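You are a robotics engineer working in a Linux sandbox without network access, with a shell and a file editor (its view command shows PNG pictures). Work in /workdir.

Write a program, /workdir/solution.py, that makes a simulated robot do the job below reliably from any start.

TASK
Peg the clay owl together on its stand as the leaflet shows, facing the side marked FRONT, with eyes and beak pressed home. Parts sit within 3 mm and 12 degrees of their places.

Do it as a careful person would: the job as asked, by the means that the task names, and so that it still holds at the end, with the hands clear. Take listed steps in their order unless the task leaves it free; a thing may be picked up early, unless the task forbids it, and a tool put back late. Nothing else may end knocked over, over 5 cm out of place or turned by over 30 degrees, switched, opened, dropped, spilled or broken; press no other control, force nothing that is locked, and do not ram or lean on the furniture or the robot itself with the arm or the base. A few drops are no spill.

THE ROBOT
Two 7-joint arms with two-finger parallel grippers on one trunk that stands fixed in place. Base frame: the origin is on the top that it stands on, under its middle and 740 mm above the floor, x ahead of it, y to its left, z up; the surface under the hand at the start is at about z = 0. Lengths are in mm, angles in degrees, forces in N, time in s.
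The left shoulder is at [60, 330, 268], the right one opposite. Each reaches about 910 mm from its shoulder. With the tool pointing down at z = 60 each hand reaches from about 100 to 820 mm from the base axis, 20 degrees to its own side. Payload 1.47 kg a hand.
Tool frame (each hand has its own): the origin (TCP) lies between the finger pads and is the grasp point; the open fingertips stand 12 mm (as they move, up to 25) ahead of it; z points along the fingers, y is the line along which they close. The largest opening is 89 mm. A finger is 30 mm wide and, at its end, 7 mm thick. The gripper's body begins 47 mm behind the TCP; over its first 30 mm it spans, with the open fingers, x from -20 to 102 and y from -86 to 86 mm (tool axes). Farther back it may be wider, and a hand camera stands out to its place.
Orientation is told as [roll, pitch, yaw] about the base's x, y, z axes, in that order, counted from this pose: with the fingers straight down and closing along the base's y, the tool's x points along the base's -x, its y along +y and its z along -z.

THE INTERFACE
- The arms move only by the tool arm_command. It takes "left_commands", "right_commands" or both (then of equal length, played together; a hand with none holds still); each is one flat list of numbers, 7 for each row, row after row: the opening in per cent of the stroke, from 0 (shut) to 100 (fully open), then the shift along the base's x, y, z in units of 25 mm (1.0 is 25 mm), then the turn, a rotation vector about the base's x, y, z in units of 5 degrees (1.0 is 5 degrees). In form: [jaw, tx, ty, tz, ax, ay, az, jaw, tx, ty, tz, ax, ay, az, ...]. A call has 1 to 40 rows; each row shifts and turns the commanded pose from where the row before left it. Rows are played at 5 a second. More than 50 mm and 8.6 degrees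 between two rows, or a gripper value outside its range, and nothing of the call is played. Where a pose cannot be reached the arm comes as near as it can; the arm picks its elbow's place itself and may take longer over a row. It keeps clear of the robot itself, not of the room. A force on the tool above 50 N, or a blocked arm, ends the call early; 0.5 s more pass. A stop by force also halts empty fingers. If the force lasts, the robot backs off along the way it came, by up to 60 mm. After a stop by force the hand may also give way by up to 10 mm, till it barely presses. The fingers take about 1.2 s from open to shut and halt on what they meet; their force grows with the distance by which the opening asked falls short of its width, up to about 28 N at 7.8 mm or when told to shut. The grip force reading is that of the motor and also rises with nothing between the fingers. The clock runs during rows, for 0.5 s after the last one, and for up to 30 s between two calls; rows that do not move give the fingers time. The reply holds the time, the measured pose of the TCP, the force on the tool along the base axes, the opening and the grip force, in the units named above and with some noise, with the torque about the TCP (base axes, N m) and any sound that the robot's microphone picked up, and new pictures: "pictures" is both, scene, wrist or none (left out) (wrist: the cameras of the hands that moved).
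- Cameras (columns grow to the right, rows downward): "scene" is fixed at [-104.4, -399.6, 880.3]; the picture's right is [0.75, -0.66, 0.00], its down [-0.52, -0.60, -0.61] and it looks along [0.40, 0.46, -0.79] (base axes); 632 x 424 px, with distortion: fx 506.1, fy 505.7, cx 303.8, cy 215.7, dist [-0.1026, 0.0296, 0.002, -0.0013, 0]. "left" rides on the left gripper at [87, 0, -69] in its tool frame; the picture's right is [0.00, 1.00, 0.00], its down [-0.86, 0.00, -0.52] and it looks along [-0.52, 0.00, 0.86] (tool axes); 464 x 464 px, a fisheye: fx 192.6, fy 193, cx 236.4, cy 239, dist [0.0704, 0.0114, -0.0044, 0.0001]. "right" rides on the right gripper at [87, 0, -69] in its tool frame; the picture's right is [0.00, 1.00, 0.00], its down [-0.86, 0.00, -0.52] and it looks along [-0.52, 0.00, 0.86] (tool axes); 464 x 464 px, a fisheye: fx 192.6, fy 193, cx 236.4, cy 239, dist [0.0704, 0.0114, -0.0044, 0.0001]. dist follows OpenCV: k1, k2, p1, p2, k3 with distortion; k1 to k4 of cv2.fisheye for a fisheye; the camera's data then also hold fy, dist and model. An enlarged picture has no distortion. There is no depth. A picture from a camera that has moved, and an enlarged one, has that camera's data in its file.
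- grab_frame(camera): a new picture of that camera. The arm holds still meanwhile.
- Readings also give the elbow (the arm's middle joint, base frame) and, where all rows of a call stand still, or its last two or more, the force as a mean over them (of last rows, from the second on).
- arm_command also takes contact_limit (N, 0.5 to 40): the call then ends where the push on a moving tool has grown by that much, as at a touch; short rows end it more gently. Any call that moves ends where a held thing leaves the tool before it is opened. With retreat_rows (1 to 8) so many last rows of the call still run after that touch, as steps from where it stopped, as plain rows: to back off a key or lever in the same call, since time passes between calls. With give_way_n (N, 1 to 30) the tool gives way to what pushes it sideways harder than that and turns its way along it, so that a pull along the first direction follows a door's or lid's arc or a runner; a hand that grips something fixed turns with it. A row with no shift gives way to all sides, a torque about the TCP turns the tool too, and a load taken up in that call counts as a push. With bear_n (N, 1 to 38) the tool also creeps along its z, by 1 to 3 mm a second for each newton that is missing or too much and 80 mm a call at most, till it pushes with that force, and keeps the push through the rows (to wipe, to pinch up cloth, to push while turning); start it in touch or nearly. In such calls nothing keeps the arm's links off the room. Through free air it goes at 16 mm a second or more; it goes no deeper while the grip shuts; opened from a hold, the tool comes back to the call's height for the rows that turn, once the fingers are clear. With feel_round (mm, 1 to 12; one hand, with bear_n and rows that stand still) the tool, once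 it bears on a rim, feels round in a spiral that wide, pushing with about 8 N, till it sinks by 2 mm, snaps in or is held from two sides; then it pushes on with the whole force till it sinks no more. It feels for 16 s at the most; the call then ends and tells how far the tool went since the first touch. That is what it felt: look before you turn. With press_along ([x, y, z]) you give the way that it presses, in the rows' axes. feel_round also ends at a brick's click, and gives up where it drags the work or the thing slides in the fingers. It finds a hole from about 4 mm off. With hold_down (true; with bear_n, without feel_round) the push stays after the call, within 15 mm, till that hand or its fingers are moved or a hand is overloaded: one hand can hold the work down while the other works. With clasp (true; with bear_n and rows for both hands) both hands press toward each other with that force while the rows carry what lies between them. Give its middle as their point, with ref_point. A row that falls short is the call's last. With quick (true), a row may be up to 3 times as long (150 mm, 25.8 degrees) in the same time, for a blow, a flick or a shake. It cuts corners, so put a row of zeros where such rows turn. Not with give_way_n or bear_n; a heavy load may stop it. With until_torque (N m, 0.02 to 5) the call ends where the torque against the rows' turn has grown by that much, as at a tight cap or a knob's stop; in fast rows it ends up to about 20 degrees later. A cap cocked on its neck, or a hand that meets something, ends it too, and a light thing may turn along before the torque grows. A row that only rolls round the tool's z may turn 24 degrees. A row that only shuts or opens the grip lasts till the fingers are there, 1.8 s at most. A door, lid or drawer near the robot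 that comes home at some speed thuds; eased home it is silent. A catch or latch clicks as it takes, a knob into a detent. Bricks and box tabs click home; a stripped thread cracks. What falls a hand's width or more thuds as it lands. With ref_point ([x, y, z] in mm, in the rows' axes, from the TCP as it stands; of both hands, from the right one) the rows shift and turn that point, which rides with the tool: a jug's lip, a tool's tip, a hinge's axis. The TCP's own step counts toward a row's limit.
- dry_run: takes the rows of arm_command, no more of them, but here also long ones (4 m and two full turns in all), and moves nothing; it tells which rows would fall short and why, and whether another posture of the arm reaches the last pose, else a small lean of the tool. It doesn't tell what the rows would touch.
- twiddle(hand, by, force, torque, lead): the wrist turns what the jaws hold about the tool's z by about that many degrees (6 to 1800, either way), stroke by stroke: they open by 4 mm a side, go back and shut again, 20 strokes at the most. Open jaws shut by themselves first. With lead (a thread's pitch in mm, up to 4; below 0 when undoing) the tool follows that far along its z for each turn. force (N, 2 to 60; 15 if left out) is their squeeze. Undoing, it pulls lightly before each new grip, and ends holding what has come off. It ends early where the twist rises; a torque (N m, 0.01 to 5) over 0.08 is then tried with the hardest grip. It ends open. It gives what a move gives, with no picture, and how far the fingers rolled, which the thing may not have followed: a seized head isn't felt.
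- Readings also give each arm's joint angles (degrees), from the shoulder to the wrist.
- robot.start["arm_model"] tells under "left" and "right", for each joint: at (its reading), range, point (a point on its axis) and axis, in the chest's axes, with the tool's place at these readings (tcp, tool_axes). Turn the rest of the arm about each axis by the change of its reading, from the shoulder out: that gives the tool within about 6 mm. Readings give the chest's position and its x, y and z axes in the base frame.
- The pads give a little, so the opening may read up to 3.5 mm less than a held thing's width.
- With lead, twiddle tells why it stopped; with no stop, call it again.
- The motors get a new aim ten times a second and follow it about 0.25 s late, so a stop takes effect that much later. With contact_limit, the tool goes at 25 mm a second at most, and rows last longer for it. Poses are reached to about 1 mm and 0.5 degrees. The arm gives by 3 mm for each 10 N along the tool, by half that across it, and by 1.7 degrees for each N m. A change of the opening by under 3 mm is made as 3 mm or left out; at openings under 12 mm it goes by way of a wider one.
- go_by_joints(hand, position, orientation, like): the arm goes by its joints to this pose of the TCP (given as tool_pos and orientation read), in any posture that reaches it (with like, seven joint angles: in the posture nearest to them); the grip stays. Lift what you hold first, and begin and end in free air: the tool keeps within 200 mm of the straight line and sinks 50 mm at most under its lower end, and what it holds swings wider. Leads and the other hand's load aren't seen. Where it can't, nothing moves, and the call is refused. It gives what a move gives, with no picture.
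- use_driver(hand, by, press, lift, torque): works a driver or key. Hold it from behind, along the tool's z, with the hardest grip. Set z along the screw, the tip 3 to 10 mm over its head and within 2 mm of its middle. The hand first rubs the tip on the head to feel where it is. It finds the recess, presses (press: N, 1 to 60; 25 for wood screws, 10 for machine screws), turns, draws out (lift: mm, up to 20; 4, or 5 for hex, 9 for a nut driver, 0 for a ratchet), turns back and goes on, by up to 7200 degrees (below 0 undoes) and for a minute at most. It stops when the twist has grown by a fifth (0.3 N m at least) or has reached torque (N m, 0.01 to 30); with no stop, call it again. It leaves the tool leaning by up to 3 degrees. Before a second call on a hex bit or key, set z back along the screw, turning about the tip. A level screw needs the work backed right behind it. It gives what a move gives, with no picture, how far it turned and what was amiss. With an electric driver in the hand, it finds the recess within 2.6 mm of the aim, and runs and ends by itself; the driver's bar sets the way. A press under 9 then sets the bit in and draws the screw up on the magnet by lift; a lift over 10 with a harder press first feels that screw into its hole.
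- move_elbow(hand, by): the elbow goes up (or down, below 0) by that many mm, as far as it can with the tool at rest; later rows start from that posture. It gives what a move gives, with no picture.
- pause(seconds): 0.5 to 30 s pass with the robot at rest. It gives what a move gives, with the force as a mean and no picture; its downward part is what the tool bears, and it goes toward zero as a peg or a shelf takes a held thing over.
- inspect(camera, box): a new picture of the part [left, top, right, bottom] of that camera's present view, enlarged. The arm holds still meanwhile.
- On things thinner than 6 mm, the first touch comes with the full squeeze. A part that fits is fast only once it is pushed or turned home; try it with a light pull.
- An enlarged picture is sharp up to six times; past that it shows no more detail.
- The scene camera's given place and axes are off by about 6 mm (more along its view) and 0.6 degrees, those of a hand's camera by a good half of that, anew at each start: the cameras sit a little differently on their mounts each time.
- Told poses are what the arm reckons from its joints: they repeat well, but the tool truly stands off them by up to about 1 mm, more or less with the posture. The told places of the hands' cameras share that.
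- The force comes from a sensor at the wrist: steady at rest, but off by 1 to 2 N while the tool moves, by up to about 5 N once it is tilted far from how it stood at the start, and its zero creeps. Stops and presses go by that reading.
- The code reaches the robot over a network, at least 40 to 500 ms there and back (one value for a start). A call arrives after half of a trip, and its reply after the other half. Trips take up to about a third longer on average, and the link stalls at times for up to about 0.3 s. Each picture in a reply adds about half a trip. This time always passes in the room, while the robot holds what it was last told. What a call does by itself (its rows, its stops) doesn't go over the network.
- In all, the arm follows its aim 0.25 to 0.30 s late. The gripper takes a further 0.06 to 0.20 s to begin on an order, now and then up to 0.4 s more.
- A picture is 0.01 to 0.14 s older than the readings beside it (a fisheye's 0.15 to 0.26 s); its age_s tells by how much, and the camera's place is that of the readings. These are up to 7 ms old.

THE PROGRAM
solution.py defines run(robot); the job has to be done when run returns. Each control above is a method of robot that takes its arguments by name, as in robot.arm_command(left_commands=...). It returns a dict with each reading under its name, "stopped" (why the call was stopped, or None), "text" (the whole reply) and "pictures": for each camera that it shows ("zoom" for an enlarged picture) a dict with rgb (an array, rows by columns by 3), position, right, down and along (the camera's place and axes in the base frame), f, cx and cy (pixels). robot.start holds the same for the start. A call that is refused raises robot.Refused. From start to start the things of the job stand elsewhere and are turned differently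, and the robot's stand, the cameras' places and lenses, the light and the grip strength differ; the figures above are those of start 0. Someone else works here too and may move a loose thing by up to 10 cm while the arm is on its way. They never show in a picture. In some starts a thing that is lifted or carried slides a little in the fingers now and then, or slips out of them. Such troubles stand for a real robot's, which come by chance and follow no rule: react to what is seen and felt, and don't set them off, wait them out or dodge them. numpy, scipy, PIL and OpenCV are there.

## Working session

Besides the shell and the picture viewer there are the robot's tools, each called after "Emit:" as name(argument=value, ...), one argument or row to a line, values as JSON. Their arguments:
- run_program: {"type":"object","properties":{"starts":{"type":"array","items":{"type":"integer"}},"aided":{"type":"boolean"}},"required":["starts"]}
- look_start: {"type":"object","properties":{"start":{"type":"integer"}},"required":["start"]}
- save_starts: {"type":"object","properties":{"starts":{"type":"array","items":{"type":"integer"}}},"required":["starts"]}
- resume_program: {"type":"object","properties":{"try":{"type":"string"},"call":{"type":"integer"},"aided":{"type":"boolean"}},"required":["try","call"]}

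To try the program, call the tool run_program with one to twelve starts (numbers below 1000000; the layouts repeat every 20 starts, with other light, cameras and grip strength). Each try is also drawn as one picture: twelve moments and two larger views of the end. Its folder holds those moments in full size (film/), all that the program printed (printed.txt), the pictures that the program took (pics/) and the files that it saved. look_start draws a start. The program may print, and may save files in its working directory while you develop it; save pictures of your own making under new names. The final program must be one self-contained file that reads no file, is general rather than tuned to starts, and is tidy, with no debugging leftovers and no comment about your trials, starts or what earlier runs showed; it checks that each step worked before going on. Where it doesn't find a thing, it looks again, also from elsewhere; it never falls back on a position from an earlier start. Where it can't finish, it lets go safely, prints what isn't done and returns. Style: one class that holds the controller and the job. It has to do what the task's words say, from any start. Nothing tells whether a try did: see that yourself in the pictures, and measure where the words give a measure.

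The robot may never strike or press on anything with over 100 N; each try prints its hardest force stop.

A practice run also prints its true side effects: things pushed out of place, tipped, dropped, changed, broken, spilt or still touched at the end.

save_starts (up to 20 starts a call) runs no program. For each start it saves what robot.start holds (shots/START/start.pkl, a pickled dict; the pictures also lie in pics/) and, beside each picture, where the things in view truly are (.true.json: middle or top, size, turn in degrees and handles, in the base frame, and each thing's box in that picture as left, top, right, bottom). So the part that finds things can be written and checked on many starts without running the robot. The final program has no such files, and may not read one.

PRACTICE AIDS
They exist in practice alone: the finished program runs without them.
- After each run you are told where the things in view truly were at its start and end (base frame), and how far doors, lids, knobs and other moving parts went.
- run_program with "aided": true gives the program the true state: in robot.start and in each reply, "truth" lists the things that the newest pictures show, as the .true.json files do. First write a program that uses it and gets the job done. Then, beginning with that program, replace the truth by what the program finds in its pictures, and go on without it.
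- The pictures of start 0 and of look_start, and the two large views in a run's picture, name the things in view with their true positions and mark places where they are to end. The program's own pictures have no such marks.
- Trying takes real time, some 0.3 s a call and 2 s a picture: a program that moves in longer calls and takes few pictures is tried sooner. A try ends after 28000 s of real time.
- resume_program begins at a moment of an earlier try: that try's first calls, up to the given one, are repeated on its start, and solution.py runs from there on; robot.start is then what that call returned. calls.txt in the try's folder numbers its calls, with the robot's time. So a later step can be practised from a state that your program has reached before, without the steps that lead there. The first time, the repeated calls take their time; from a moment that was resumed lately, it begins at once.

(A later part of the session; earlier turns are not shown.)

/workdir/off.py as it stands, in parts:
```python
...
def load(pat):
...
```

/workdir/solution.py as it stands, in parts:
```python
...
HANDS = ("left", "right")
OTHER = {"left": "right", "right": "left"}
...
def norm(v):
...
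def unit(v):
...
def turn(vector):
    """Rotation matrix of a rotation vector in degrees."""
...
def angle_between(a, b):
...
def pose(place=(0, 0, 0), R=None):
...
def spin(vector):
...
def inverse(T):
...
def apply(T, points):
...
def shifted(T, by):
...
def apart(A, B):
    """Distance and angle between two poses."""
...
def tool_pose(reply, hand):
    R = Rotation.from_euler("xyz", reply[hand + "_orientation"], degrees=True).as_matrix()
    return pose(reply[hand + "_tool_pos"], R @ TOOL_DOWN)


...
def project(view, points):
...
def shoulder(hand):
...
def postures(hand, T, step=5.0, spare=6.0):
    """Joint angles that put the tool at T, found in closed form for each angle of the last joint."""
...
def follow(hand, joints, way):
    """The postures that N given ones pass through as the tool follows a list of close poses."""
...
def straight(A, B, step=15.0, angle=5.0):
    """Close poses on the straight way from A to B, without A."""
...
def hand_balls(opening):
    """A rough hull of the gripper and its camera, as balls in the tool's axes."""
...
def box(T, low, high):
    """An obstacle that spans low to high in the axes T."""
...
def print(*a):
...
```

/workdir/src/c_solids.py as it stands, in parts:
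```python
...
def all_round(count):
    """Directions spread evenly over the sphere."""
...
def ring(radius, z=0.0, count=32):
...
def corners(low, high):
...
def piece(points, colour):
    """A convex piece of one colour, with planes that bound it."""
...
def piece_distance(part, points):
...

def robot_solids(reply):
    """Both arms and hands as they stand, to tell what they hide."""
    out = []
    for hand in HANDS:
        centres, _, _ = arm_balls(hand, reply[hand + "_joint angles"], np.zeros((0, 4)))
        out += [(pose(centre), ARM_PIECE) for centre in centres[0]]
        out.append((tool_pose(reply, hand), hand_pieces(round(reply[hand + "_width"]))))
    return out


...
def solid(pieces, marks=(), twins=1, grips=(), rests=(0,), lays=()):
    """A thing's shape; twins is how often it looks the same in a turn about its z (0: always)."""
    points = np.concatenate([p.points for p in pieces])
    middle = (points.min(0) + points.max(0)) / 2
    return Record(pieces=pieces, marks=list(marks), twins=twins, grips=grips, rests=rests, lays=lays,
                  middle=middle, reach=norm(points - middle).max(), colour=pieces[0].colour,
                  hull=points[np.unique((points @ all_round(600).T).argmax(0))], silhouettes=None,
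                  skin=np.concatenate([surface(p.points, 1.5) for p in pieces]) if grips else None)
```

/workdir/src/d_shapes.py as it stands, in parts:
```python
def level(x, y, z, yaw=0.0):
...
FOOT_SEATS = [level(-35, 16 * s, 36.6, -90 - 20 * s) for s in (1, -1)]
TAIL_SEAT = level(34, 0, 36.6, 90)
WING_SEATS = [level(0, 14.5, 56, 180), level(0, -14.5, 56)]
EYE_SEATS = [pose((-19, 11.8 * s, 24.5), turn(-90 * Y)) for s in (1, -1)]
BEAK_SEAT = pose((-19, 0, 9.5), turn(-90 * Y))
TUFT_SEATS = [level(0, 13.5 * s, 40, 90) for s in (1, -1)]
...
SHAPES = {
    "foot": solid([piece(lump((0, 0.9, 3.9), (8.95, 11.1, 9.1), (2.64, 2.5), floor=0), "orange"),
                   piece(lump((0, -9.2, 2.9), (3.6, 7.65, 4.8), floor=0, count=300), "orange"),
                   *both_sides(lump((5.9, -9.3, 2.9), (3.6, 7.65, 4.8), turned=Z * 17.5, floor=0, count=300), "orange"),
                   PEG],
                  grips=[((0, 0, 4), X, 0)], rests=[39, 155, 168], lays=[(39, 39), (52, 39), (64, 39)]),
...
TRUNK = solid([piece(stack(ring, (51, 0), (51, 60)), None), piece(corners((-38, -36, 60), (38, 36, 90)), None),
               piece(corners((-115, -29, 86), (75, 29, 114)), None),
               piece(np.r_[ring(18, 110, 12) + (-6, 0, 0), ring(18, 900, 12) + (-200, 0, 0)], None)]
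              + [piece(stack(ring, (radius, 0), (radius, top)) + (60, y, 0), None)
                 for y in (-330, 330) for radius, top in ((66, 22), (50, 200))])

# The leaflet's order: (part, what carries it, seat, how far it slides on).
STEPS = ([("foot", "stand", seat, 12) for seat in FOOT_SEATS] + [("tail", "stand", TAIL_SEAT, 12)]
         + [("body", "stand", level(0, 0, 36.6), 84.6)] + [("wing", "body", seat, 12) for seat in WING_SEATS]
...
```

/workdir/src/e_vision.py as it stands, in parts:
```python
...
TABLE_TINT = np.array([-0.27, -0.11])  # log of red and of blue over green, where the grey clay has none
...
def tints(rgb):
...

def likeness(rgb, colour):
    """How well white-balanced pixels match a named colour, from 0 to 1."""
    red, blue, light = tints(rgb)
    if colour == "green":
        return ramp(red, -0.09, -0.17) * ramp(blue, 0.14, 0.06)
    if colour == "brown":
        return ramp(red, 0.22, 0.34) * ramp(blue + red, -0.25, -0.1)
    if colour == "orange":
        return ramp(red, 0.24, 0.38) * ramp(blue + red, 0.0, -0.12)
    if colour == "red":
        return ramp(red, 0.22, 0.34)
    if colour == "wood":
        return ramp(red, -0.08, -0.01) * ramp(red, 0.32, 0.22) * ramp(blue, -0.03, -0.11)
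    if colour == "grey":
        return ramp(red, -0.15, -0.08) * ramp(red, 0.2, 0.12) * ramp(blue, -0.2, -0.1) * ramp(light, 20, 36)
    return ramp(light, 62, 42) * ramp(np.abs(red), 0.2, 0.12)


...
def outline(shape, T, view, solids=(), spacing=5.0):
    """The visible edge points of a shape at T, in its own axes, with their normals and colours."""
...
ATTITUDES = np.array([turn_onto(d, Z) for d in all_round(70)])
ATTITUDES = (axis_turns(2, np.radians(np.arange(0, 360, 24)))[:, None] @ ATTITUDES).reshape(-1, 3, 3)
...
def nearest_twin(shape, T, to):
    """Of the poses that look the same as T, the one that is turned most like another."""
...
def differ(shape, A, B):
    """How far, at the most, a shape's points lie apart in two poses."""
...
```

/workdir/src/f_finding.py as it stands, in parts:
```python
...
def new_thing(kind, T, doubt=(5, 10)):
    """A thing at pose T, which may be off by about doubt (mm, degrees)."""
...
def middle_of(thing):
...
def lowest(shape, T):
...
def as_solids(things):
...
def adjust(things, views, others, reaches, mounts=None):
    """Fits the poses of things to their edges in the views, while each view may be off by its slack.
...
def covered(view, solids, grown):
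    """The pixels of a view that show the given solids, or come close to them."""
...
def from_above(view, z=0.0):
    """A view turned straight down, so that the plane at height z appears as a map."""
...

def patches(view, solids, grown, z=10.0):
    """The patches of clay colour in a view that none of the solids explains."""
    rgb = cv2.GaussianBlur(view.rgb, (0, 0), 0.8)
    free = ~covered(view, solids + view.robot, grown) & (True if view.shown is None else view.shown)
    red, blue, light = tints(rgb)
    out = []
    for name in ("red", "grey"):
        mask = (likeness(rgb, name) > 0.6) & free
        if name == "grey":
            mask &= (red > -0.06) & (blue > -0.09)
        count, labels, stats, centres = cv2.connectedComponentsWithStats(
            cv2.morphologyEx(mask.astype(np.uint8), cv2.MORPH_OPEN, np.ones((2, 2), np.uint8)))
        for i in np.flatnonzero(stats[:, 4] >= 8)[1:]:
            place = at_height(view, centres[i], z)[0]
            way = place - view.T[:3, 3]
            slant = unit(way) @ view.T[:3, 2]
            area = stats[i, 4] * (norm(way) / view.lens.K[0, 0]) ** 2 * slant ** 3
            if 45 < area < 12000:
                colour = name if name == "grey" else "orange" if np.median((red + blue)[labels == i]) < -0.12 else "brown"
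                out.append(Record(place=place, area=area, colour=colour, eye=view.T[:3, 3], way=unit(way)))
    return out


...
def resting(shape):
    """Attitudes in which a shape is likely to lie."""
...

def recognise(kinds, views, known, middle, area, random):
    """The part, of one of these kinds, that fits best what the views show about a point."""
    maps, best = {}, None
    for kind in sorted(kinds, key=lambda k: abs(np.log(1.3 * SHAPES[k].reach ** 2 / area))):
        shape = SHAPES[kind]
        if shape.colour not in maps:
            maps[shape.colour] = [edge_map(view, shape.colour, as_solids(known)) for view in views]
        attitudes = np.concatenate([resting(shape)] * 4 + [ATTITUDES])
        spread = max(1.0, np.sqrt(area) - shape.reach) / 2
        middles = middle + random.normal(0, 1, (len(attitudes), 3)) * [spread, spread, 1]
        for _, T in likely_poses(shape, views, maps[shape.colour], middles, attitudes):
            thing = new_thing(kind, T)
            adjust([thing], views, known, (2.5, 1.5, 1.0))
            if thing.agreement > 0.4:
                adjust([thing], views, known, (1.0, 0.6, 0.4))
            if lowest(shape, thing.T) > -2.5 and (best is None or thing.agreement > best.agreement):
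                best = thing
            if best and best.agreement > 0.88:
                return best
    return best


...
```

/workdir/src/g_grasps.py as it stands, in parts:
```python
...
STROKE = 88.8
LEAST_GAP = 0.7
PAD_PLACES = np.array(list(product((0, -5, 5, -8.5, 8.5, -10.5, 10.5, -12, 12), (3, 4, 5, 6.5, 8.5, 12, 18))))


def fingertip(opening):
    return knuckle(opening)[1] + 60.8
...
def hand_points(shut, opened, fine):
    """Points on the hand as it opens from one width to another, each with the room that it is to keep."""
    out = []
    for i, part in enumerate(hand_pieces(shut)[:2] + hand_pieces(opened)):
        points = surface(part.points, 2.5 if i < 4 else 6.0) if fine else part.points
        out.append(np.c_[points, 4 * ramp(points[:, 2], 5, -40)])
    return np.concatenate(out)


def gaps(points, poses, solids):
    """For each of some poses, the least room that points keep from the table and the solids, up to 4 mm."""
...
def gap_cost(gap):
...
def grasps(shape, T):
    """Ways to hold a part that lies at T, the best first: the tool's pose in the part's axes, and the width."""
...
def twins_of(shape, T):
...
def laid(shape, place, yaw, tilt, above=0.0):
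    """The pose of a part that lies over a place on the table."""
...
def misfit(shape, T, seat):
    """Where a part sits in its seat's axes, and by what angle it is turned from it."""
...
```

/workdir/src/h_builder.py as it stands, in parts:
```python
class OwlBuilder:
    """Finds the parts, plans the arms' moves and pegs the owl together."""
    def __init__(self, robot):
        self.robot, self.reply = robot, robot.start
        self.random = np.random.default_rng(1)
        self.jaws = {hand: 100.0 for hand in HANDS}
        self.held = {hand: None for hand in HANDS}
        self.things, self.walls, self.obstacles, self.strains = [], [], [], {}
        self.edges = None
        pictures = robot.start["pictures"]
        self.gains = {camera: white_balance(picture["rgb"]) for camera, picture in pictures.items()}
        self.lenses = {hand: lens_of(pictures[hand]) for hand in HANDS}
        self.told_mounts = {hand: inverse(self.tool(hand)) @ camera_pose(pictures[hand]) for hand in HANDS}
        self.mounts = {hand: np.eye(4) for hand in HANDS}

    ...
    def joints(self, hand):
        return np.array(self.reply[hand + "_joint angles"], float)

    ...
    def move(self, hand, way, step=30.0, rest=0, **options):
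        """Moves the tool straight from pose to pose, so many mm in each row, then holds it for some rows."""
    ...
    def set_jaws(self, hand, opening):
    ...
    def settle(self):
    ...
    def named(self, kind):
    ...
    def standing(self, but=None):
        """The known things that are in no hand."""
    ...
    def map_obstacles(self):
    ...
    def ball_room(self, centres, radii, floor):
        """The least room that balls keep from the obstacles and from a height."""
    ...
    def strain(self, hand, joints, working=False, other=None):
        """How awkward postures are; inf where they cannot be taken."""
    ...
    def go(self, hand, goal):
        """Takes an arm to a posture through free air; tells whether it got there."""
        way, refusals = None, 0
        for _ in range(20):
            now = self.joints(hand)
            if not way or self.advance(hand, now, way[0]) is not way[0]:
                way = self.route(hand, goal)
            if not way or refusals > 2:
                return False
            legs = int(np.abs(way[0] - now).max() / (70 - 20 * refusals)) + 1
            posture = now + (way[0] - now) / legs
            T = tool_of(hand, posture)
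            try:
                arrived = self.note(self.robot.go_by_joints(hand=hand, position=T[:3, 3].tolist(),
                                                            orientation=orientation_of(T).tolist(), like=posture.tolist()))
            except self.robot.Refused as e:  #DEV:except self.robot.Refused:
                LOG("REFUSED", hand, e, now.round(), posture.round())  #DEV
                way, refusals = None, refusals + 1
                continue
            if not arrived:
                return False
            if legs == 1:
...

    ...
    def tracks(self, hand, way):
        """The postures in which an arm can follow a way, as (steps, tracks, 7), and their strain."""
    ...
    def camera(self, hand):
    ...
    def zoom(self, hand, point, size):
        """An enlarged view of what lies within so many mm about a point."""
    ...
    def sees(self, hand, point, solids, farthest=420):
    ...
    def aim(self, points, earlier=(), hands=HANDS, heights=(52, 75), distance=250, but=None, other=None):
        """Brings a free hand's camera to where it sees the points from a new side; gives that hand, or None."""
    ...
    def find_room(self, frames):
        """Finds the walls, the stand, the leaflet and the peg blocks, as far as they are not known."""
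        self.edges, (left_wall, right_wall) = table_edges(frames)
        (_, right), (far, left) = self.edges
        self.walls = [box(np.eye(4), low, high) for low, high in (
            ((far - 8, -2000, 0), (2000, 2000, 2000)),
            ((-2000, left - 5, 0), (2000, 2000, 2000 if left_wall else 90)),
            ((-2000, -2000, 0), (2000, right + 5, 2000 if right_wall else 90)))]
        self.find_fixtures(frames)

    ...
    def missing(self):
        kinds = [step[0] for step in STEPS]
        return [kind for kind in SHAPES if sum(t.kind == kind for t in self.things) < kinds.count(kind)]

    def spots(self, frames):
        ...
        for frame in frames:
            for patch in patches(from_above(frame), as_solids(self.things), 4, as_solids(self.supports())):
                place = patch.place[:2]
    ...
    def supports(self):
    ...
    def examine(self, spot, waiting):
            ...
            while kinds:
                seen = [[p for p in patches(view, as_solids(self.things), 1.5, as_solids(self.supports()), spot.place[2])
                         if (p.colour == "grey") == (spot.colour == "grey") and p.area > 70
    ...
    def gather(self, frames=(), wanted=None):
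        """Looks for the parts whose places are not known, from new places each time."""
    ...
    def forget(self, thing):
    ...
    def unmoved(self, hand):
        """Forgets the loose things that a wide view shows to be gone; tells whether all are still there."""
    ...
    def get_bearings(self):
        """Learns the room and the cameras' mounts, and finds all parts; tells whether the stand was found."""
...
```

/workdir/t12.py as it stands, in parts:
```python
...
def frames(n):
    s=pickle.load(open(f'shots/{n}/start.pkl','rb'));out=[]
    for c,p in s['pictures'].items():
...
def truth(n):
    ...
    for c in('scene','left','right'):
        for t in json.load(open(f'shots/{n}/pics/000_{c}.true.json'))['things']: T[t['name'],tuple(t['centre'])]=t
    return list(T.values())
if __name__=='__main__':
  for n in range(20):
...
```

```bash
cd /workdir && python3 - <<'E'
s=open('src/c_solids.py').read()
s=s.replace('def robot_solids(reply):\n    """Both arms and hands as they stand, to tell what they hide."""','def robot_solids(reply, hands=HANDS):\n    """Arms and hands as they stand, to tell what they hide."""').replace('    out = []\n    for hand in HANDS:\n        centres','    out = []\n    for hand in hands:\n        centres')
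s=s.replace('''    return Record(pieces=pieces, marks=list(marks), twins=twins, grips=grips, rests=rests, lays=lays,
''','''    main = pieces[0]
    clay = np.concatenate([p.points for p in pieces if p.colour == main.colour])
    return Record(pieces=pieces, marks=list(marks), twins=twins, grips=grips, rests=rests, lays=lays,
                  area=ConvexHull(clay).area / 3.3,
                  core=0.3 * main.middle + 0.7 * main.points[(main.points @ all_round(20).T).argmax(0)],
''').replace('colour=pieces[0].colour,','colour=main.colour,')
open('src/c_solids.py','w').write(s)
s=open('src/d_shapes.py').read()
s=s.replace('''
# The leaflet's order''','''TRUNK_BOXES = [box(np.eye(4), (-115, -45, 0), (62, 45, 114)), box(np.eye(4), (0, -29, 86), (75, 29, 114)),
               box(pose((-6, 0, 110), turn(-Y * 13.8)), (-20, -20, 0), (20, 20, 900))]

# The leaflet's order''')
a=s.index("# The leaflet's order")
s=s[:a]+'''# The leaflet's order.  Each part slides so far along its seat's z onto the thing that carries it.
STEPS = [Record(kind=kind, carrier=carrier, seat=seat, slide=slide) for kind, carrier, seats, slide in (
    ("foot", "stand", FOOT_SEATS, 12), ("tail", "stand", [TAIL_SEAT], 12), ("body", "stand", [level(0, 0, 36.6)], 84.6),
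    ("wing", "body", WING_SEATS, 12), ("head", "stand", [level(0, 0, 102.1)], 19.1), ("eye", "head", EYE_SEATS, 12),
    ("beak", "head", [BEAK_SEAT], 12), ("tuft", "head", TUFT_SEATS, 12)) for seat in seats]
'''
open('src/d_shapes.py','w').write(s)
s=open('src/e_vision.py').read()
s=s.replace('''def likeness(''','''def white_balance(rgb):
    """Gains that give the green top, which fills much of a first picture, its proper colour."""
    red, blue, light = tints(cv2.blur(np.float32(rgb), (5, 5)))
    lit = (light > 40) & (blue < 0.02)
    top = lit & (red < np.percentile(red[lit], 15) + 0.08)
    return np.exp([TABLE_TINT[0] - np.median(red[top]), 0, TABLE_TINT[1] - np.median(blue[top])]) * 110 / np.median(light[top])


def likeness(''')
open('src/e_vision.py','w').write(s)
s=open('src/f_finding.py').read()
s=s.replace('''def patches(view, solids, grown, z=10.0):
    """The patches of clay colour in a view that none of the solids explains."""
    rgb = cv2.GaussianBlur(view.rgb, (0, 0), 0.8)
    free = ~covered(view, solids + view.robot, grown) & (True if view.shown is None else view.shown)
    red, blue, light = tints(rgb)
    out = []
    for name in ("red", "grey"):
        mask = (likeness(rgb, name) > 0.6) & free
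''','''def patches(view, known, grown, z=10.0):
    """The patches of clay colour in a view that none of the known things explains."""
    rgb = cv2.GaussianBlur(view.rgb, (0, 0), 0.8)
    shown = ~covered(view, view.robot, 5) if view.shown is None else view.shown
    red, blue, light = tints(rgb)
    out = []
    for name, colours in (("red", ("brown", "orange")), ("grey", ("grey",))):
        alike = as_solids(t for t in known if t.shape.colour in colours or t.kind == "leaflet")
        mask = (likeness(rgb, name) > 0.6) & shown & ~covered(view, alike, grown)
''').replace("for i in np.flatnonzero(stats[:, 4] >= 8)[1:]:","for i in np.flatnonzero(stats[1:, 4] >= 8) + 1:")
s=s.replace("for kind in sorted(kinds, key=lambda k: abs(np.log(1.3 * SHAPES[k].reach ** 2 / area))):","for kind in kinds:")
open('src/f_finding.py','w').write(s)
s=open('src/g_grasps.py').read()
s=s.replace('''LEAST_GAP = 0.7
''','''LEAST_GAP = 0.7
FLIGHT_FLOOR = 62.0
JOINT_EFFORT = np.array([1.3, 1.3, 1, 1, 0.8, 0.8, 0.6])
CAMERA_TURNS = np.array([spin(Z * roll) @ spin(-X * nod) for roll in range(0, 360, 45) for nod in (0, 28)])
''')
open('src/g_grasps.py','w').write(s)
s=open('src/h_builder.py').read()
s=s.replace("patches(from_above(frame), as_solids(self.things), 4, as_solids(self.supports()))","patches(from_above(frame), self.things, 5)")
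s=s.replace("patches(view, as_solids(self.things), 1.5, as_solids(self.supports()), spot.place[2])","patches(view, self.things, 1.5, spot.place[2])")
s=s.replace("kinds = [step[0] for step in STEPS]","kinds = [step.kind for step in STEPS]")
open('src/h_builder.py','w').write(s)
E
cat > src/i_handling.py <<'E'

    # ------------------------------------------------------------ planning grasps

    def lying_site(self, thing, T):
        """Where a part lies, or is to lie, with the way out of there."""
        poses = twins_of(thing.shape, T) if thing.shape.twins == 0 else T[None]
        return Record(poses=poses, costs=np.zeros(len(poses)), outs=np.tile(32 * Z, (len(poses), 1)),
                      solids=self.solids_near(T, thing), shape=thing.shape)

    def seat_site(self, thing, step):
        """A part's seat; it may be let go somewhat short of it."""
        seat = self.seat_of(step)
        options = list(product((0, 2, 4), twins_of(thing.shape, seat)))
        out = seat[:3, 2] * (step.slide + 10) - seat[:3, 1] * (4 if step.kind == "wing" else 0)
        return Record(poses=np.array([T @ pose(Z * short) for short, T in options]),
                      costs=np.array([1.2 * short for short, _ in options]),
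                      outs=np.array([out - seat[:3, 2] * short for short, _ in options]),
                      solids=self.solids_near(seat, thing), shape=thing.shape)

    def seat_of(self, step):
        return self.named(step.carrier).T @ step.seat

    def solids_near(self, T, but):
        near = [t for t in self.standing(but) if norm(middle_of(t) - T[:3, 3]) < 180 + t.shape.reach]
        return as_solids(near) + [(np.eye(4), TRUNK.pieces)] + self.wall_solids

    def way_out(self, tool, out, balls, points, solids):
        """A free way for the hand from a pose, first by the given shift and then on into open air."""
        hover = shifted(tool, out)
        ways = [Z, unit(Z - tool[:3, 2]), -tool[:3, 2]] + list(unit(ring(1, 1, 8)))
        stages = np.array([shifted(hover, way * length) for length in (5, 30, 55, 80, 110, 150) for way in ways])
        centres = balls[:, :3] @ tool[:3, :3].T + stages[:, None, :3, 3]
        for stage in stages[self.ball_room(centres, balls[:, 3] + 16, FLIGHT_FLOOR) > 0][:8]:
            if gaps(points, straight(hover, stage, 12), solids).min() > 1.5:
                return [tool, hover, stage]
        return None

    def access(self, hand, grasp, site, limit, thorough):
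        """The best way for a hand to get to a site with a grasp, if that costs less than the limit."""
        tools, width, best = site.poses @ grasp.tool, grasp.width, None
        keys = [(hand, *np.round(T[:3, 3] / 25), *np.round(T[:3, 1:3].ravel() * 12)) for T in tools]
        costs = site.costs + [self.strains.get(key, 0) for key in keys]
        hopeful = np.flatnonzero(costs < limit)
        if not len(hopeful):
            return None
        costs = costs[hopeful] + gap_cost(gaps(hand_points(width, width + 5, False), tools[hopeful], site.solids))
        for k, least in zip(hopeful[np.argsort(costs)], np.sort(costs)):
            if least >= limit:
                break
            if keys[k] not in self.strains:
                joints = postures(hand, tools[k])[0]
                self.strains[keys[k]] = self.strain(hand, joints, True).min() if len(joints) else np.inf
                least += self.strains[keys[k]]
            found = Record(cost=least)
            if thorough and least < limit:
                found = self.close_check(hand, grasp, site, k, limit - self.strains[keys[k]])
            if found and found.cost < limit:
                best, limit = found, found.cost - 0.7
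        return best

    def close_check(self, hand, grasp, site, k, limit):
        """Checks all the way to one pose of a site, and finds how wide the jaws may open there."""
        tool, width, part = site.poses[k] @ grasp.tool, grasp.width, [(site.poses[k], site.shape.pieces)]
        sweep = [shifted(tool, site.outs[k] * share) for share in (0, 0.1, 0.25, 0.45, 0.7, 1)]
        points = hand_points(width, width + 5, True)
        gap = gaps(points, tool, site.solids)[0]
        if site.costs[k] + gap_cost(gap) < limit:
            gap = gaps(points, sweep, site.solids).min()
        cost = site.costs[k] + gap_cost(gap)
        if cost >= limit or gaps(hand_points(width + 5, width + 5, True), sweep, part).min() < LEAST_GAP:
            return None
        balls = np.r_[hand_balls(width + 12), [[*apply(inverse(grasp.tool), site.shape.middle), site.shape.reach]]]
        way = self.way_out(tool, site.outs[k], balls, points, site.solids)
        if way is None:
            return None
        opening = next((width + more for more in (12, 8) if gaps(hand_points(width, width + more, True), sweep,
                                                                 site.solids + part).min() > min(gap, 2.5) - 0.1), width + 5)
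        return Record(cost=cost + self.tracks(hand, way)[1].min(), way=way, opening=opening, T=site.poses[k])

    def transfer(self, options, source, target, limit=40.0):
        """The best hand and grasp for taking a part from one site to another, or None."""
        best = None
        for grasp in options:
            for hand in HANDS if grasp.bound < limit else ():
                for thorough in (False, True):
                    put = self.access(hand, grasp, target, limit - grasp.bound, thorough)
                    take = put and self.access(hand, grasp, source, limit - grasp.cost - put.cost, thorough)
                    if not take:
                        break
                else:
                    best = Record(cost=grasp.cost + put.cost + take.cost, hand=hand, grasp=grasp, take=take, put=put,
                                  target=target)
                    limit = best.cost - 0.7
        return best

    def free_places(self, thing):
        """Places on the table with room round them, the best first."""
        stand = self.named("stand").T[:3, 3]
        places = np.array(list(product(np.arange(150, 560, 30.0), np.arange(-480, 481, 30.0), [10])))
        room = np.min([piece_distance(p, apply(inverse(T), places)) for T, pieces in
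                       as_solids(self.standing(thing)) + [(np.eye(4), TRUNK.pieces)] for p in pieces], 0)
        wide = self.ball_room((places + 150 * Z)[:, None], 0, -100)
        arms = np.min([norm(places[:, :2] - shoulder(hand)[:2]) for hand in HANDS], 0)
        worth = np.minimum(room, 90) + np.minimum(wide, 200) / 3 + np.minimum(arms, 300) / 3 - norm(places - stand) / 30
        worth += self.random.uniform(0, 15, len(worth))
        return [p[:2] for p in places[np.argsort(-worth)][room[np.argsort(-worth)] > thing.shape.reach + 15]]

    def plan(self, thing, step):
        """How to take a part to its seat, or else to a place on the table from which it can be taken there."""
        self.map_obstacles()
        shape, source, seat = thing.shape, self.lying_site(thing, thing.T), self.seat_site(thing, step)
        options = grasps(shape, thing.T)
        best = self.transfer(options, source, seat, 24)
        if best:
            best.step = step
        places = self.free_places(thing) if not best or best.cost > 18 else []
        if not places or not self.transfer(options, source, source):
            return best
        limit = best.cost if best else 60
        later = {tilt: grasps(shape, laid(shape, (0, 0), 0, tilt)) for _, tilt in shape.lays}
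        for i in range(24):
            place, yaw = places[i % len(places)], i * 137.5
            for letting, lying in shape.lays:
                extra = 4 + abs(letting - lying) / 8
                second = self.transfer(later[lying], self.lying_site(thing, laid(shape, place, yaw, lying)), seat,
                                       min(limit - extra, 17))
                first = second and self.transfer(options, source, self.lying_site(thing, laid(shape, place, yaw, letting, 0.7)),
                                                 limit - extra - second.cost)
                if first:
                    best, first.step = first, None
                    best.cost += extra + second.cost
                    limit = best.cost - 2
            if best and i > best.cost / 5:
                break
        return best

    # ------------------------------------------------------------ handling parts

    def holds(self, hand):
        """Whether the part is still between the jaws; if not, its place is no longer known."""
        thing = self.held[hand]
        if thing and self.width(hand) < 2.5:
            LOG("LOST", thing.kind, self.width(hand))  #DEV
            self.held[hand] = None
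            self.forget(thing)
        return self.held[hand] is not None

    def refit(self, thing, views, doubt, carrier=None):
        """Fits a part, and what is to carry it, anew to fresh views; tells whether it was found."""
        trials = [new_thing(thing.kind, thing.T, doubt)]
        if carrier:
            trials.append(new_thing(carrier.kind, carrier.T, (0.6, 0.05) if carrier.kind == "stand" else (0.7, 2)))
        others = [t for t in self.things if t is not thing and t is not carrier]
        adjust(trials, views, others, (3.5, 2.5, 1.5, 1, 0.7, 0.5, 0.5))
        if trials[0].agreement < 0.7:
            found = recognise([thing.kind], views, others + trials[1:], middle_of(thing), 2 * thing.shape.area, self.random,
                              thing.T)
            LOG("  sought", round(trials[0].agreement, 2), found and round(found.agreement, 2))  #DEV
            if found and found.agreement > trials[0].agreement + 0.1:
                trials[0].T = nearest_twin(thing.shape, found.T, thing.T)
                adjust(trials, views, others, (1.5, 1, 0.7, 0.5))
        LOG("  refit", thing.kind, len(views), [(round(t.agreement, 2), t.seen) for t in trials], *misfit(thing.shape, trials[0].T, thing.T)); SHOW(thing.kind, views, trials)  #DEV
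        if trials[0].agreement < 0.45:
            return False
        thing.T = trials[0].T
        if carrier and trials[1].agreement > 0.3:
            carrier.T = trials[1].T
        for hand in HANDS:
            if self.held[hand] is thing:
                thing.grip = inverse(self.tool(hand)) @ thing.T
        return True

    def close_up(self, hand, thing):
        view = self.zoom(hand, middle_of(thing), 2 * thing.shape.reach + 25)
        view.slack = (0.15, 0.03)
        return view

    def take(self, thing, plan):
        """Picks a part up; tells whether it is in the hand."""
        hand, (tool, hover, stage) = plan.hand, plan.take.way
        self.set_jaws(hand, plan.take.opening)
        if not self.stage(hand, plan.take.way) or not self.unmoved(hand):
            return False
        before = apply(inverse(thing.T), apply(tool, 20 * Z))
        there = (self.move(hand, [stage, hover], rest=2, contact_limit=10)
                 and self.refit(thing, [self.close_up(hand, thing)], (0.8, 0.8, 0.3, 0.5, 0.5, 1.5)))
        shift = apply(thing.T, before) - apply(tool, 20 * Z)
        if there and norm(shift) < 2.5 and differ(thing.shape, thing.T, plan.take.T) < 4:
            tool = shifted(tool, shift)
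            self.move(hand, [shifted(hover, shift), tool], step=3, contact_limit=5)
            LOG("  down", self.tool(hand)[:3, 3] - tool[:3, 3], self.reply[hand + "_force"])  #DEV
            if apart(self.tool(hand), tool)[0] < 2.5:
                self.set_jaws(hand, 0)
                LOG("  width", self.width(hand), plan.grasp.width, self.reply[hand + "_force"], self.reply[hand + "_grasp_force"])  #DEV
                thing.grip = inverse(self.tool(hand)) @ thing.T
                self.held[hand] = thing
        self.move(hand, hover, step=8)
        self.move(hand, stage, rest=2)
        if self.holds(hand):
            self.refit(thing, [self.close_up(hand, thing)], (1.2, 6))
            return True
        self.forget(thing)
        return False

    def carry(self, hand, site):
        """Carries the held part to the way into a site; gives that way, or None."""
        self.map_obstacles()
        thing = self.held[hand]
        put = self.access(hand, Record(tool=inverse(thing.grip), width=self.held_width(hand)), site, 60, True)
        LOG("  carry", put and round(put.cost, 1))  #DEV
        if put and self.stage(hand, put.way) and self.move(hand, put.way[2], rest=1) and self.holds(hand):
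            return put
        return None

    def held_width(self, hand):
        x, y, z = apply(self.held[hand].grip, self.held[hand].shape.skin).T
        y = y[(np.abs(x) < 15.5) & (z < fingertip(self.width(hand)))]
        return round(max(np.ptp(y) if len(y) else 0, self.width(hand)))

    def let_go(self, hand, put):
        """Opens the jaws and draws the hand back."""
        self.held[hand] = None
        self.set_jaws(hand, put.opening)
        tool = self.tool(hand)
        self.move(hand, shifted(tool, put.way[1][:3, 3] - put.way[0][:3, 3]), step=5)
        self.move(hand, put.way[2], rest=1)

    def lay(self, hand, site):
        """Lays the held part down at a site; tells whether that could be done."""
        thing, put = self.held[hand], self.carry(hand, site)
        if put:
            self.move(hand, put.way[1])
            self.move(hand, put.way[0], step=3, contact_limit=4)
            self.let_go(hand, put)
            self.forget(thing)
        return not self.holds(hand)

    def insert(self, hand, step):
        """Sets the held part into its seat, lining it up under both hands' cameras."""
        thing, carrier, other = self.held[hand], self.named(step.carrier), OTHER[hand]
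        put = self.carry(hand, self.seat_site(thing, step))
        if not put:
            return False
        seat = self.seat_of(step)
        home, short = inverse(seat) @ put.T, apply(inverse(seat), put.T[:3, 3])[2]
        self.move(hand, put.way[1], contact_limit=6)
        mouth = apply(seat, Z * (step.slide if step.slide > 12 else 0))
        keys = [mouth + seat[:3, 2] * 6, mouth + seat[:3, 2] * 0.5, mouth + seat[:3, 2] * 14, middle_of(thing)]
        track = follow(hand, self.joints(hand), straight(put.way[1], put.way[0]) + straight(put.way[0], put.way[2], 30))[:, 0]
        self.set_jaws(other, STROKE)
        size, between_them = 2 * thing.shape.reach + 45, (mouth + middle_of(thing)) / 2
        views = []
        for _ in range(2):
            if self.aim(keys, views + [self.camera(hand)], [other], (20, 32), 230, thing, track):
                views.append(self.zoom(other, between_them, size))
        watching = bool(views)
        for attempt in range(4):
            if not self.holds(hand) or not self.refit(thing, views + [self.close_up(hand, thing)],
                                                      (1, 1.5) if attempt else (2, 6), carrier):
                self.move(hand, put.way[1:])
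                return False
            ready = self.seat_of(step) @ home @ pose(Z * (step.slide + 2.5 - short))
            LOG("  off", *misfit(thing.shape, thing.T, ready))  #DEV
            lined_up = attempt and apart(thing.T, ready)[0] < 0.8 and apart(thing.T, ready)[1] < 2
            self.move(hand, ready @ inverse(thing.grip), step=4, rest=2)
            if lined_up:
                break
            views = [self.zoom(other, between_them, size)] if watching else []
        goal = self.seat_of(step) @ home
        for limit, beyond in ((6, 0.5), (15, 3), (30, 8)):
            self.move(hand, goal @ pose(-Z * beyond) @ inverse(thing.grip), step=2, contact_limit=limit)
            LOG("  push", limit, *misfit(thing.shape, thing.T, goal), self.reply[hand + "_force"], self.width(hand)); SHOW("push", [self.zoom(other, between_them, size)], [thing])  #DEV
            if misfit(thing.shape, thing.T, goal)[0][2] < 0.7:
                break
        self.let_go(hand, put)
        views = [self.zoom(h, middle_of(thing), size) for h in HANDS if self.sees(h, middle_of(thing), [])]
        if self.refit(thing, views, (1.5, 4), carrier):
            LOG("  SEATED", thing.kind, *misfit(thing.shape, thing.T, self.seat_of(step)))  #DEV
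            if norm(misfit(thing.shape, thing.T, self.seat_of(step))[0]) < 8:
                thing.step = step
                return True
        self.forget(thing)
        return False

    def do_step(self, step):
        for attempt in range(3):
            self.gather()
            plans = [(self.plan(t, step), t) for t in self.things if t.kind == step.kind and t.step is None]
            plans = [(plan, thing) for plan, thing in plans if plan]
            if plans:
                plan, thing = min(plans, key=lambda p: p[0].cost)
                LOG("PLAN", step.kind, plan.hand, "direct" if plan.step else "relay", round(plan.cost, 1), middle_of(thing), "tilts", angle_between(plan.take.way[0][:3, 2], -Z).round(), angle_between(plan.put.way[0][:3, 2], -Z).round(), "in tool", apply(inverse(plan.grasp.tool), thing.shape.grips[0][0]))  #DEV
                if self.take(thing, plan):
                    if not plan.step:
                        self.lay(plan.hand, plan.target)
                    elif self.insert(plan.hand, step):
                        return True
                    if self.holds(plan.hand):
                        return False
        return False

    def build(self):
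        if not self.get_bearings():
            print("Not done: the stand was not found.")
            return
        for step in STEPS:
            if not self.do_step(step):
                print("Not done:", step.kind)
                return


def run(robot):
    OwlBuilder(robot).build()
E
python3 - <<'E'
s=open('/workdir/src/h_builder.py').read()
s=s.replace('''        self.walls = [box(np.eye(4), low, high) for low, high in (
            ((far - 8, -2000, 0), (2000, 2000, 2000)),
            ((-2000, left - 5, 0), (2000, 2000, 2000 if left_wall else 90)),
            ((-2000, -2000, 0), (2000, right + 5, 2000 if right_wall else 90)))]
''','''        spans = (((far - 8, -2000, -50), (2000, 2000, 2000)),
                 ((-2000, left - 5, -50), (2000, 2000, 2000 if left_wall else 60)),
                 ((-2000, -2000, -50), (2000, right + 5, 2000 if right_wall else 60)))
        self.walls = [box(np.eye(4), *span) for span in spans]
        self.wall_solids = [(np.eye(4), [piece(corners(*span), None) for span in spans])]
''').replace("self.things, self.walls, self.obstacles, self.strains = [], [], [], {}","self.things, self.walls, self.wall_solids, self.obstacles, self.strains = [], [], [], [], {}")
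open('/workdir/src/h_builder.py','w').write(s)
s=open('/workdir/src/f_finding.py').read()
s=s.replace("def recognise(kinds, views, known, middle, area, random):","def recognise(kinds, views, known, middle, area, random, like=None):").replace('''        attitudes = np.concatenate([resting(shape)] * 4 + [ATTITUDES])
''','''        attitudes = np.concatenate([resting(shape)] * 4 + [ATTITUDES])
        if like is not None:
            attitudes = Rotation.from_rotvec(random.normal(0, 0.45, (500, 3))).as_matrix() @ like[:3, :3]
''').replace('fits best what the views show about a point."""','fits best what the views show about a point; it may be known to lie like a pose."""')
open('/workdir/src/f_finding.py','w').write(s)
E
cat > devtail.py <<'E'


# ---- dev
import time, pickle, traceback, builtins, os
np.set_printoptions(precision=2, suppress=True, linewidth=250, legacy='1.25')
_t0 = time.time(); _f = None; _n = [0]; _B = [None]; _calls = [0]
def LOG(*a):
    global _f
    if _f is None: _f = open('log.txt', 'w')
    builtins.print('%4d c%d' % (time.time() - _t0, _calls[0]), *a, file=_f, flush=True)
def SHOW(name, views, things):
    if not views: return
    os.makedirs('dbg', exist_ok=True); ims = []
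    for v in views:
        im = np.clip(v.rgb * 1.1, 0, 255).astype(np.uint8)
        for t in things:
            P, N, C = outline(t.shape, t.T, v, v.robot + as_solids(o for o in things if o is not t))
            for u, c in zip(project(v, apply(t.T, P)), C):
                cv2.circle(im, tuple(np.round(u).astype(int)), 1, (255, 0, 0) if c == 'dark' else (0, 255, 255), -1)
        ims.append(cv2.resize(im, (464, 464)))
    _n[0] += 1; f = 'dbg/%03d_c%d_%s' % (_n[0], _calls[0], name.replace(' ', ''))
    cv2.imwrite(f + '.jpg', np.hstack(ims)[..., ::-1])
    pickle.dump(dict(views=[dict(rgb=cv2.imencode('.png', np.clip(v.rgb * .7, 0, 255).round().astype(np.uint8))[1], T=v.T, lens=v.lens, hand=v.hand, slack=v.slack, reply=v.reply) for v in views],
                     things=[(t.kind, t.T) for t in things], known=[(t.kind, t.T) for t in _B[0].things]), open(f + '.pkl', 'wb'))
class Spy:
    def __init__(s, robot): s.r = robot; s.start = robot.start; s.Refused = robot.Refused; s.t = {}; s.go = []
    def __getattr__(s, name):
        def call(**k):
            t = time.time(); _calls[0] += 1
            r = getattr(s.r, name)(**k)
            a = s.t.setdefault(name, [0, 0]); a[0] += 1; a[1] = round(a[1] + time.time() - t, 1)
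            if name == 'go_by_joints':
                q = r[k['hand'] + '_joint angles']; s.go.append((k['hand'], _B[0].joints(k['hand']), k['like'], q))
                if np.abs(np.array(q) - k['like']).max() > 8: LOG('QERR', np.array(q) - k['like'], np.round(k['like']))
            for key in r:
                if 'sound' in key or 'heard' in key: LOG('SOUND', r[key])
            return r
        return call
_view_of = OwlBuilder.view_of
def _v(self, c, p):
    v = _view_of(self, c, p); v.reply = {k: x for k, x in self.reply.items() if k not in ('pictures', 'truth', 'text')}; return v
OwlBuilder.view_of = _v
def _state(b):
    return dict(things=[(t.kind, t.T, None if t.step is None else [s is t.step for s in STEPS].index(True), t.agreement) for t in b.things],
                reply={k: x for k, x in b.reply.items() if k not in ('pictures', 'truth')},
                **{k: getattr(b, k) for k in ('jaws', 'walls', 'wall_solids', 'edges', 'gains', 'lenses', 'told_mounts', 'mounts')})
def _restore(b, st):
    for k, v in st.items(): setattr(b, k, v)
    b.things = []
    for kind, T, step, ag in st['things']:
        t = new_thing(kind, T); t.step = None if step is None else STEPS[step]; t.agreement = ag; b.things.append(t)
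_do_step = OwlBuilder.do_step
def _d(self, step):
    k = [s is step for s in STEPS].index(True)
    if any(t.step is step for t in self.things): return True
    LOG('==== STEP', k, step.kind, 'clock', self.reply['clock']); pickle.dump(_state(self), open('state%d.pkl' % k, 'wb'))
    return _do_step(self, step)
OwlBuilder.do_step = _d
def run(robot):
    spy = Spy(robot)
    try:
        if RESUME:
            st = pickle.loads(RESUME); now = robot.start
            pic = dict(rgb=np.tile(np.uint8([70, 100, 80]), (9, 9, 1)), position=[0, 0, 0], right=X, down=Y, along=Z, f=1, cx=0, cy=0)
            spy.start = dict(st['reply'], pictures={h: pic for h in HANDS})
            b = _B[0] = OwlBuilder(spy); _restore(b, st); b.get_bearings = lambda: True; b.settle()
        else: b = _B[0] = OwlBuilder(spy)
        b.build()
    except Exception:
        LOG(traceback.format_exc()); print(traceback.format_exc()[-600:])
    LOG('END', spy.t, 'clock', _B[0].reply['clock']); pickle.dump(spy.go, open('go.pkl', 'wb')); pickle.dump(_state(_B[0]), open('state_end.pkl', 'wb'))
E
cat > build.py <<'E'
"build.py [final | resume STATE.pkl]"
import glob,sys,re
s=''.join(open(f).read() for f in sorted(glob.glob('/workdir/src/[a-z]_*.py')))
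if sys.argv[1:2]==['final']:
    out=[]
    for l in s.split('\n'):
        if '#DEV:' in l: out.append(re.match(' *',l)[0]+l.split('#DEV:')[1])
        elif '#DEV' not in l: out.append(l)
    s='\n'.join(out)
else:
    s+=open('/workdir/devtail.py').read()+'RESUME = %r\n'%(open(sys.argv[2],'rb').read() if sys.argv[1:2]==['resume'] else None)
open('/workdir/solution.py','w').write(s);compile(s,'s','exec');print(len(s.split('\n')),'lines')
E
cat > sim.py <<'E'
"offline planner test with truth"
import glob,sys,json,pickle,time
for f in sorted(glob.glob('/workdir/src/[a-z]_*.py')): exec(compile(open(f).read(),f,'exec'))
np.set_printoptions(precision=2,suppress=True,linewidth=200,legacy='1.25')
def LOG(*a): pass
def SHOW(*a): pass
def truth(n):
    T={}
    for c in('scene','left','right'):
        for t in json.load(open(f'shots/{n}/pics/000_{c}.true.json'))['things']: T[t['name'],tuple(t['centre'])]=t
    return list(T.values())
class Fake:
    class Refused(Exception): pass
    def __init__(s,n): s.start=pickle.load(open(f'shots/{n}/start.pkl','rb')); s.r=dict(s.start,stopped=None); s.n=0
    def go_by_joints(s,hand,position,orientation,like):
        s.n+=1; s.r=dict(s.r); s.r[hand+'_tool_pos']=position; s.r[hand+'_orientation']=orientation; s.r[hand+'_joint angles']=like; return s.r
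    def pause(s,seconds): return s.r
def world(n):
    b=OwlBuilder(Fake(n)); tr=truth(n)
    st=np.array([t for t in tr if 'tall' in t['name']][0]['centre'][:2])-[63,200]
    b.edges=np.array([st+[-430,-600],st+[388,600]])
    import builtins
    g=globals(); old=g['table_edges']; g['table_edges']=lambda f:(b.edges,(False,True)); ff=b.find_fixtures; b.find_fixtures=lambda f:None; b.find_room([]); g['table_edges']=old
    b.things=[new_thing('stand',level(*st,0))]
    for t in tr:
        k=t['name'].replace('owl ','').replace('ear ','').replace('peg ',''); s=SHAPES[k]; y,ti=t['yaw'],t['tilt']
        R={'wing':turn(Z*(y+90))@(turn(-X*ti) if ti<85 else turn(Y*ti)),'head':turn(Z*(y+90)),'body':turn(Z*(y+90))}.get(k,turn(Z*(y+(0 if s.grips else 90)))@turn(X*ti))
        T=pose(t['centre']-R@s.middle,R); lo=lowest(s,T)
        if lo<2: T=shifted(T,-Z*lo)
        elif k in('eye','beak'): T[2,3]=22
        b.things.append(new_thing(k,T))
    return b
def tryall(b,tag,moves=True):
    out=[]
    for step in STEPS:
        t0=time.time()
        plans=[(b.plan(t,step),t) for t in b.things if t.kind==step.kind and t.step is None]
        ok=[p for p in plans if p[0]]
        if not plans: out.append(step.kind+':absent');continue
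        if not ok: out.append(step.kind+':NONE@%s(%.0fs)'%(middle_of(plans[0][1]).round(),time.time()-t0)); th=plans[0][1]
        else:
            p,th=min(ok,key=lambda p:p[0].cost); t1=time.time()
            o='%s:%s%s %.0f %d/%d'%(step.kind,p.hand[0],'' if p.step else ' RELAY',p.cost,angle_between(p.take.way[0][:3,2],-Z),angle_between(p.put.way[0][:3,2],-Z))
            if p.step and norm(p.put.T[:3,3]-b.seat_of(step)[:3,3])>1: o+=' short%.0f'%norm(p.put.T[:3,3]-b.seat_of(step)[:3,3])
            if moves:
                n0=b.robot.n; b.robot.r[p.hand+'_width']=b.reply[p.hand+'_width']=p.take.opening
                if not b.stage(p.hand,p.take.way): o+=' NOSTAGE1'
                b.held[p.hand]=th; th.grip=inverse(p.grasp.tool)
                if not b.stage(p.hand,p.put.way): o+=' NOSTAGE2'
                b.held[p.hand]=None; o+=' m%d'%(b.robot.n-n0)
            out.append(o+' (%.0f+%.0fs)'%(t1-t0,time.time()-t1))
        th.T=b.seat_of(step); th.step=step
    print(tag,' | '.join(out),flush=True)
if __name__=='__main__':
    for n in map(int,sys.argv[1:]): tryall(world(n),n)
E
export OPENBLAS_NUM_THREADS=1; python3 build.py; time timeout 500 python3 sim.py 0
```

```text
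1958 linesTraceback (most recent call last):
  File "/workdir/sim.py", line 3, in <module>
    for f in sorted(glob.glob('/workdir/src/[a-z]_*.py')): exec(compile(open(f).read(),f,'exec'))
                                                                ~~~~~~~^^^^^^^^^^^^^^^^^^^^^^^^^
  File "/workdir/src/i_handling.py", line 4
    def lying_site(self, thing, T):
IndentationError: unexpected indent

real	0m2.097s
user	0m1.567s
sys	0m0.270s
```

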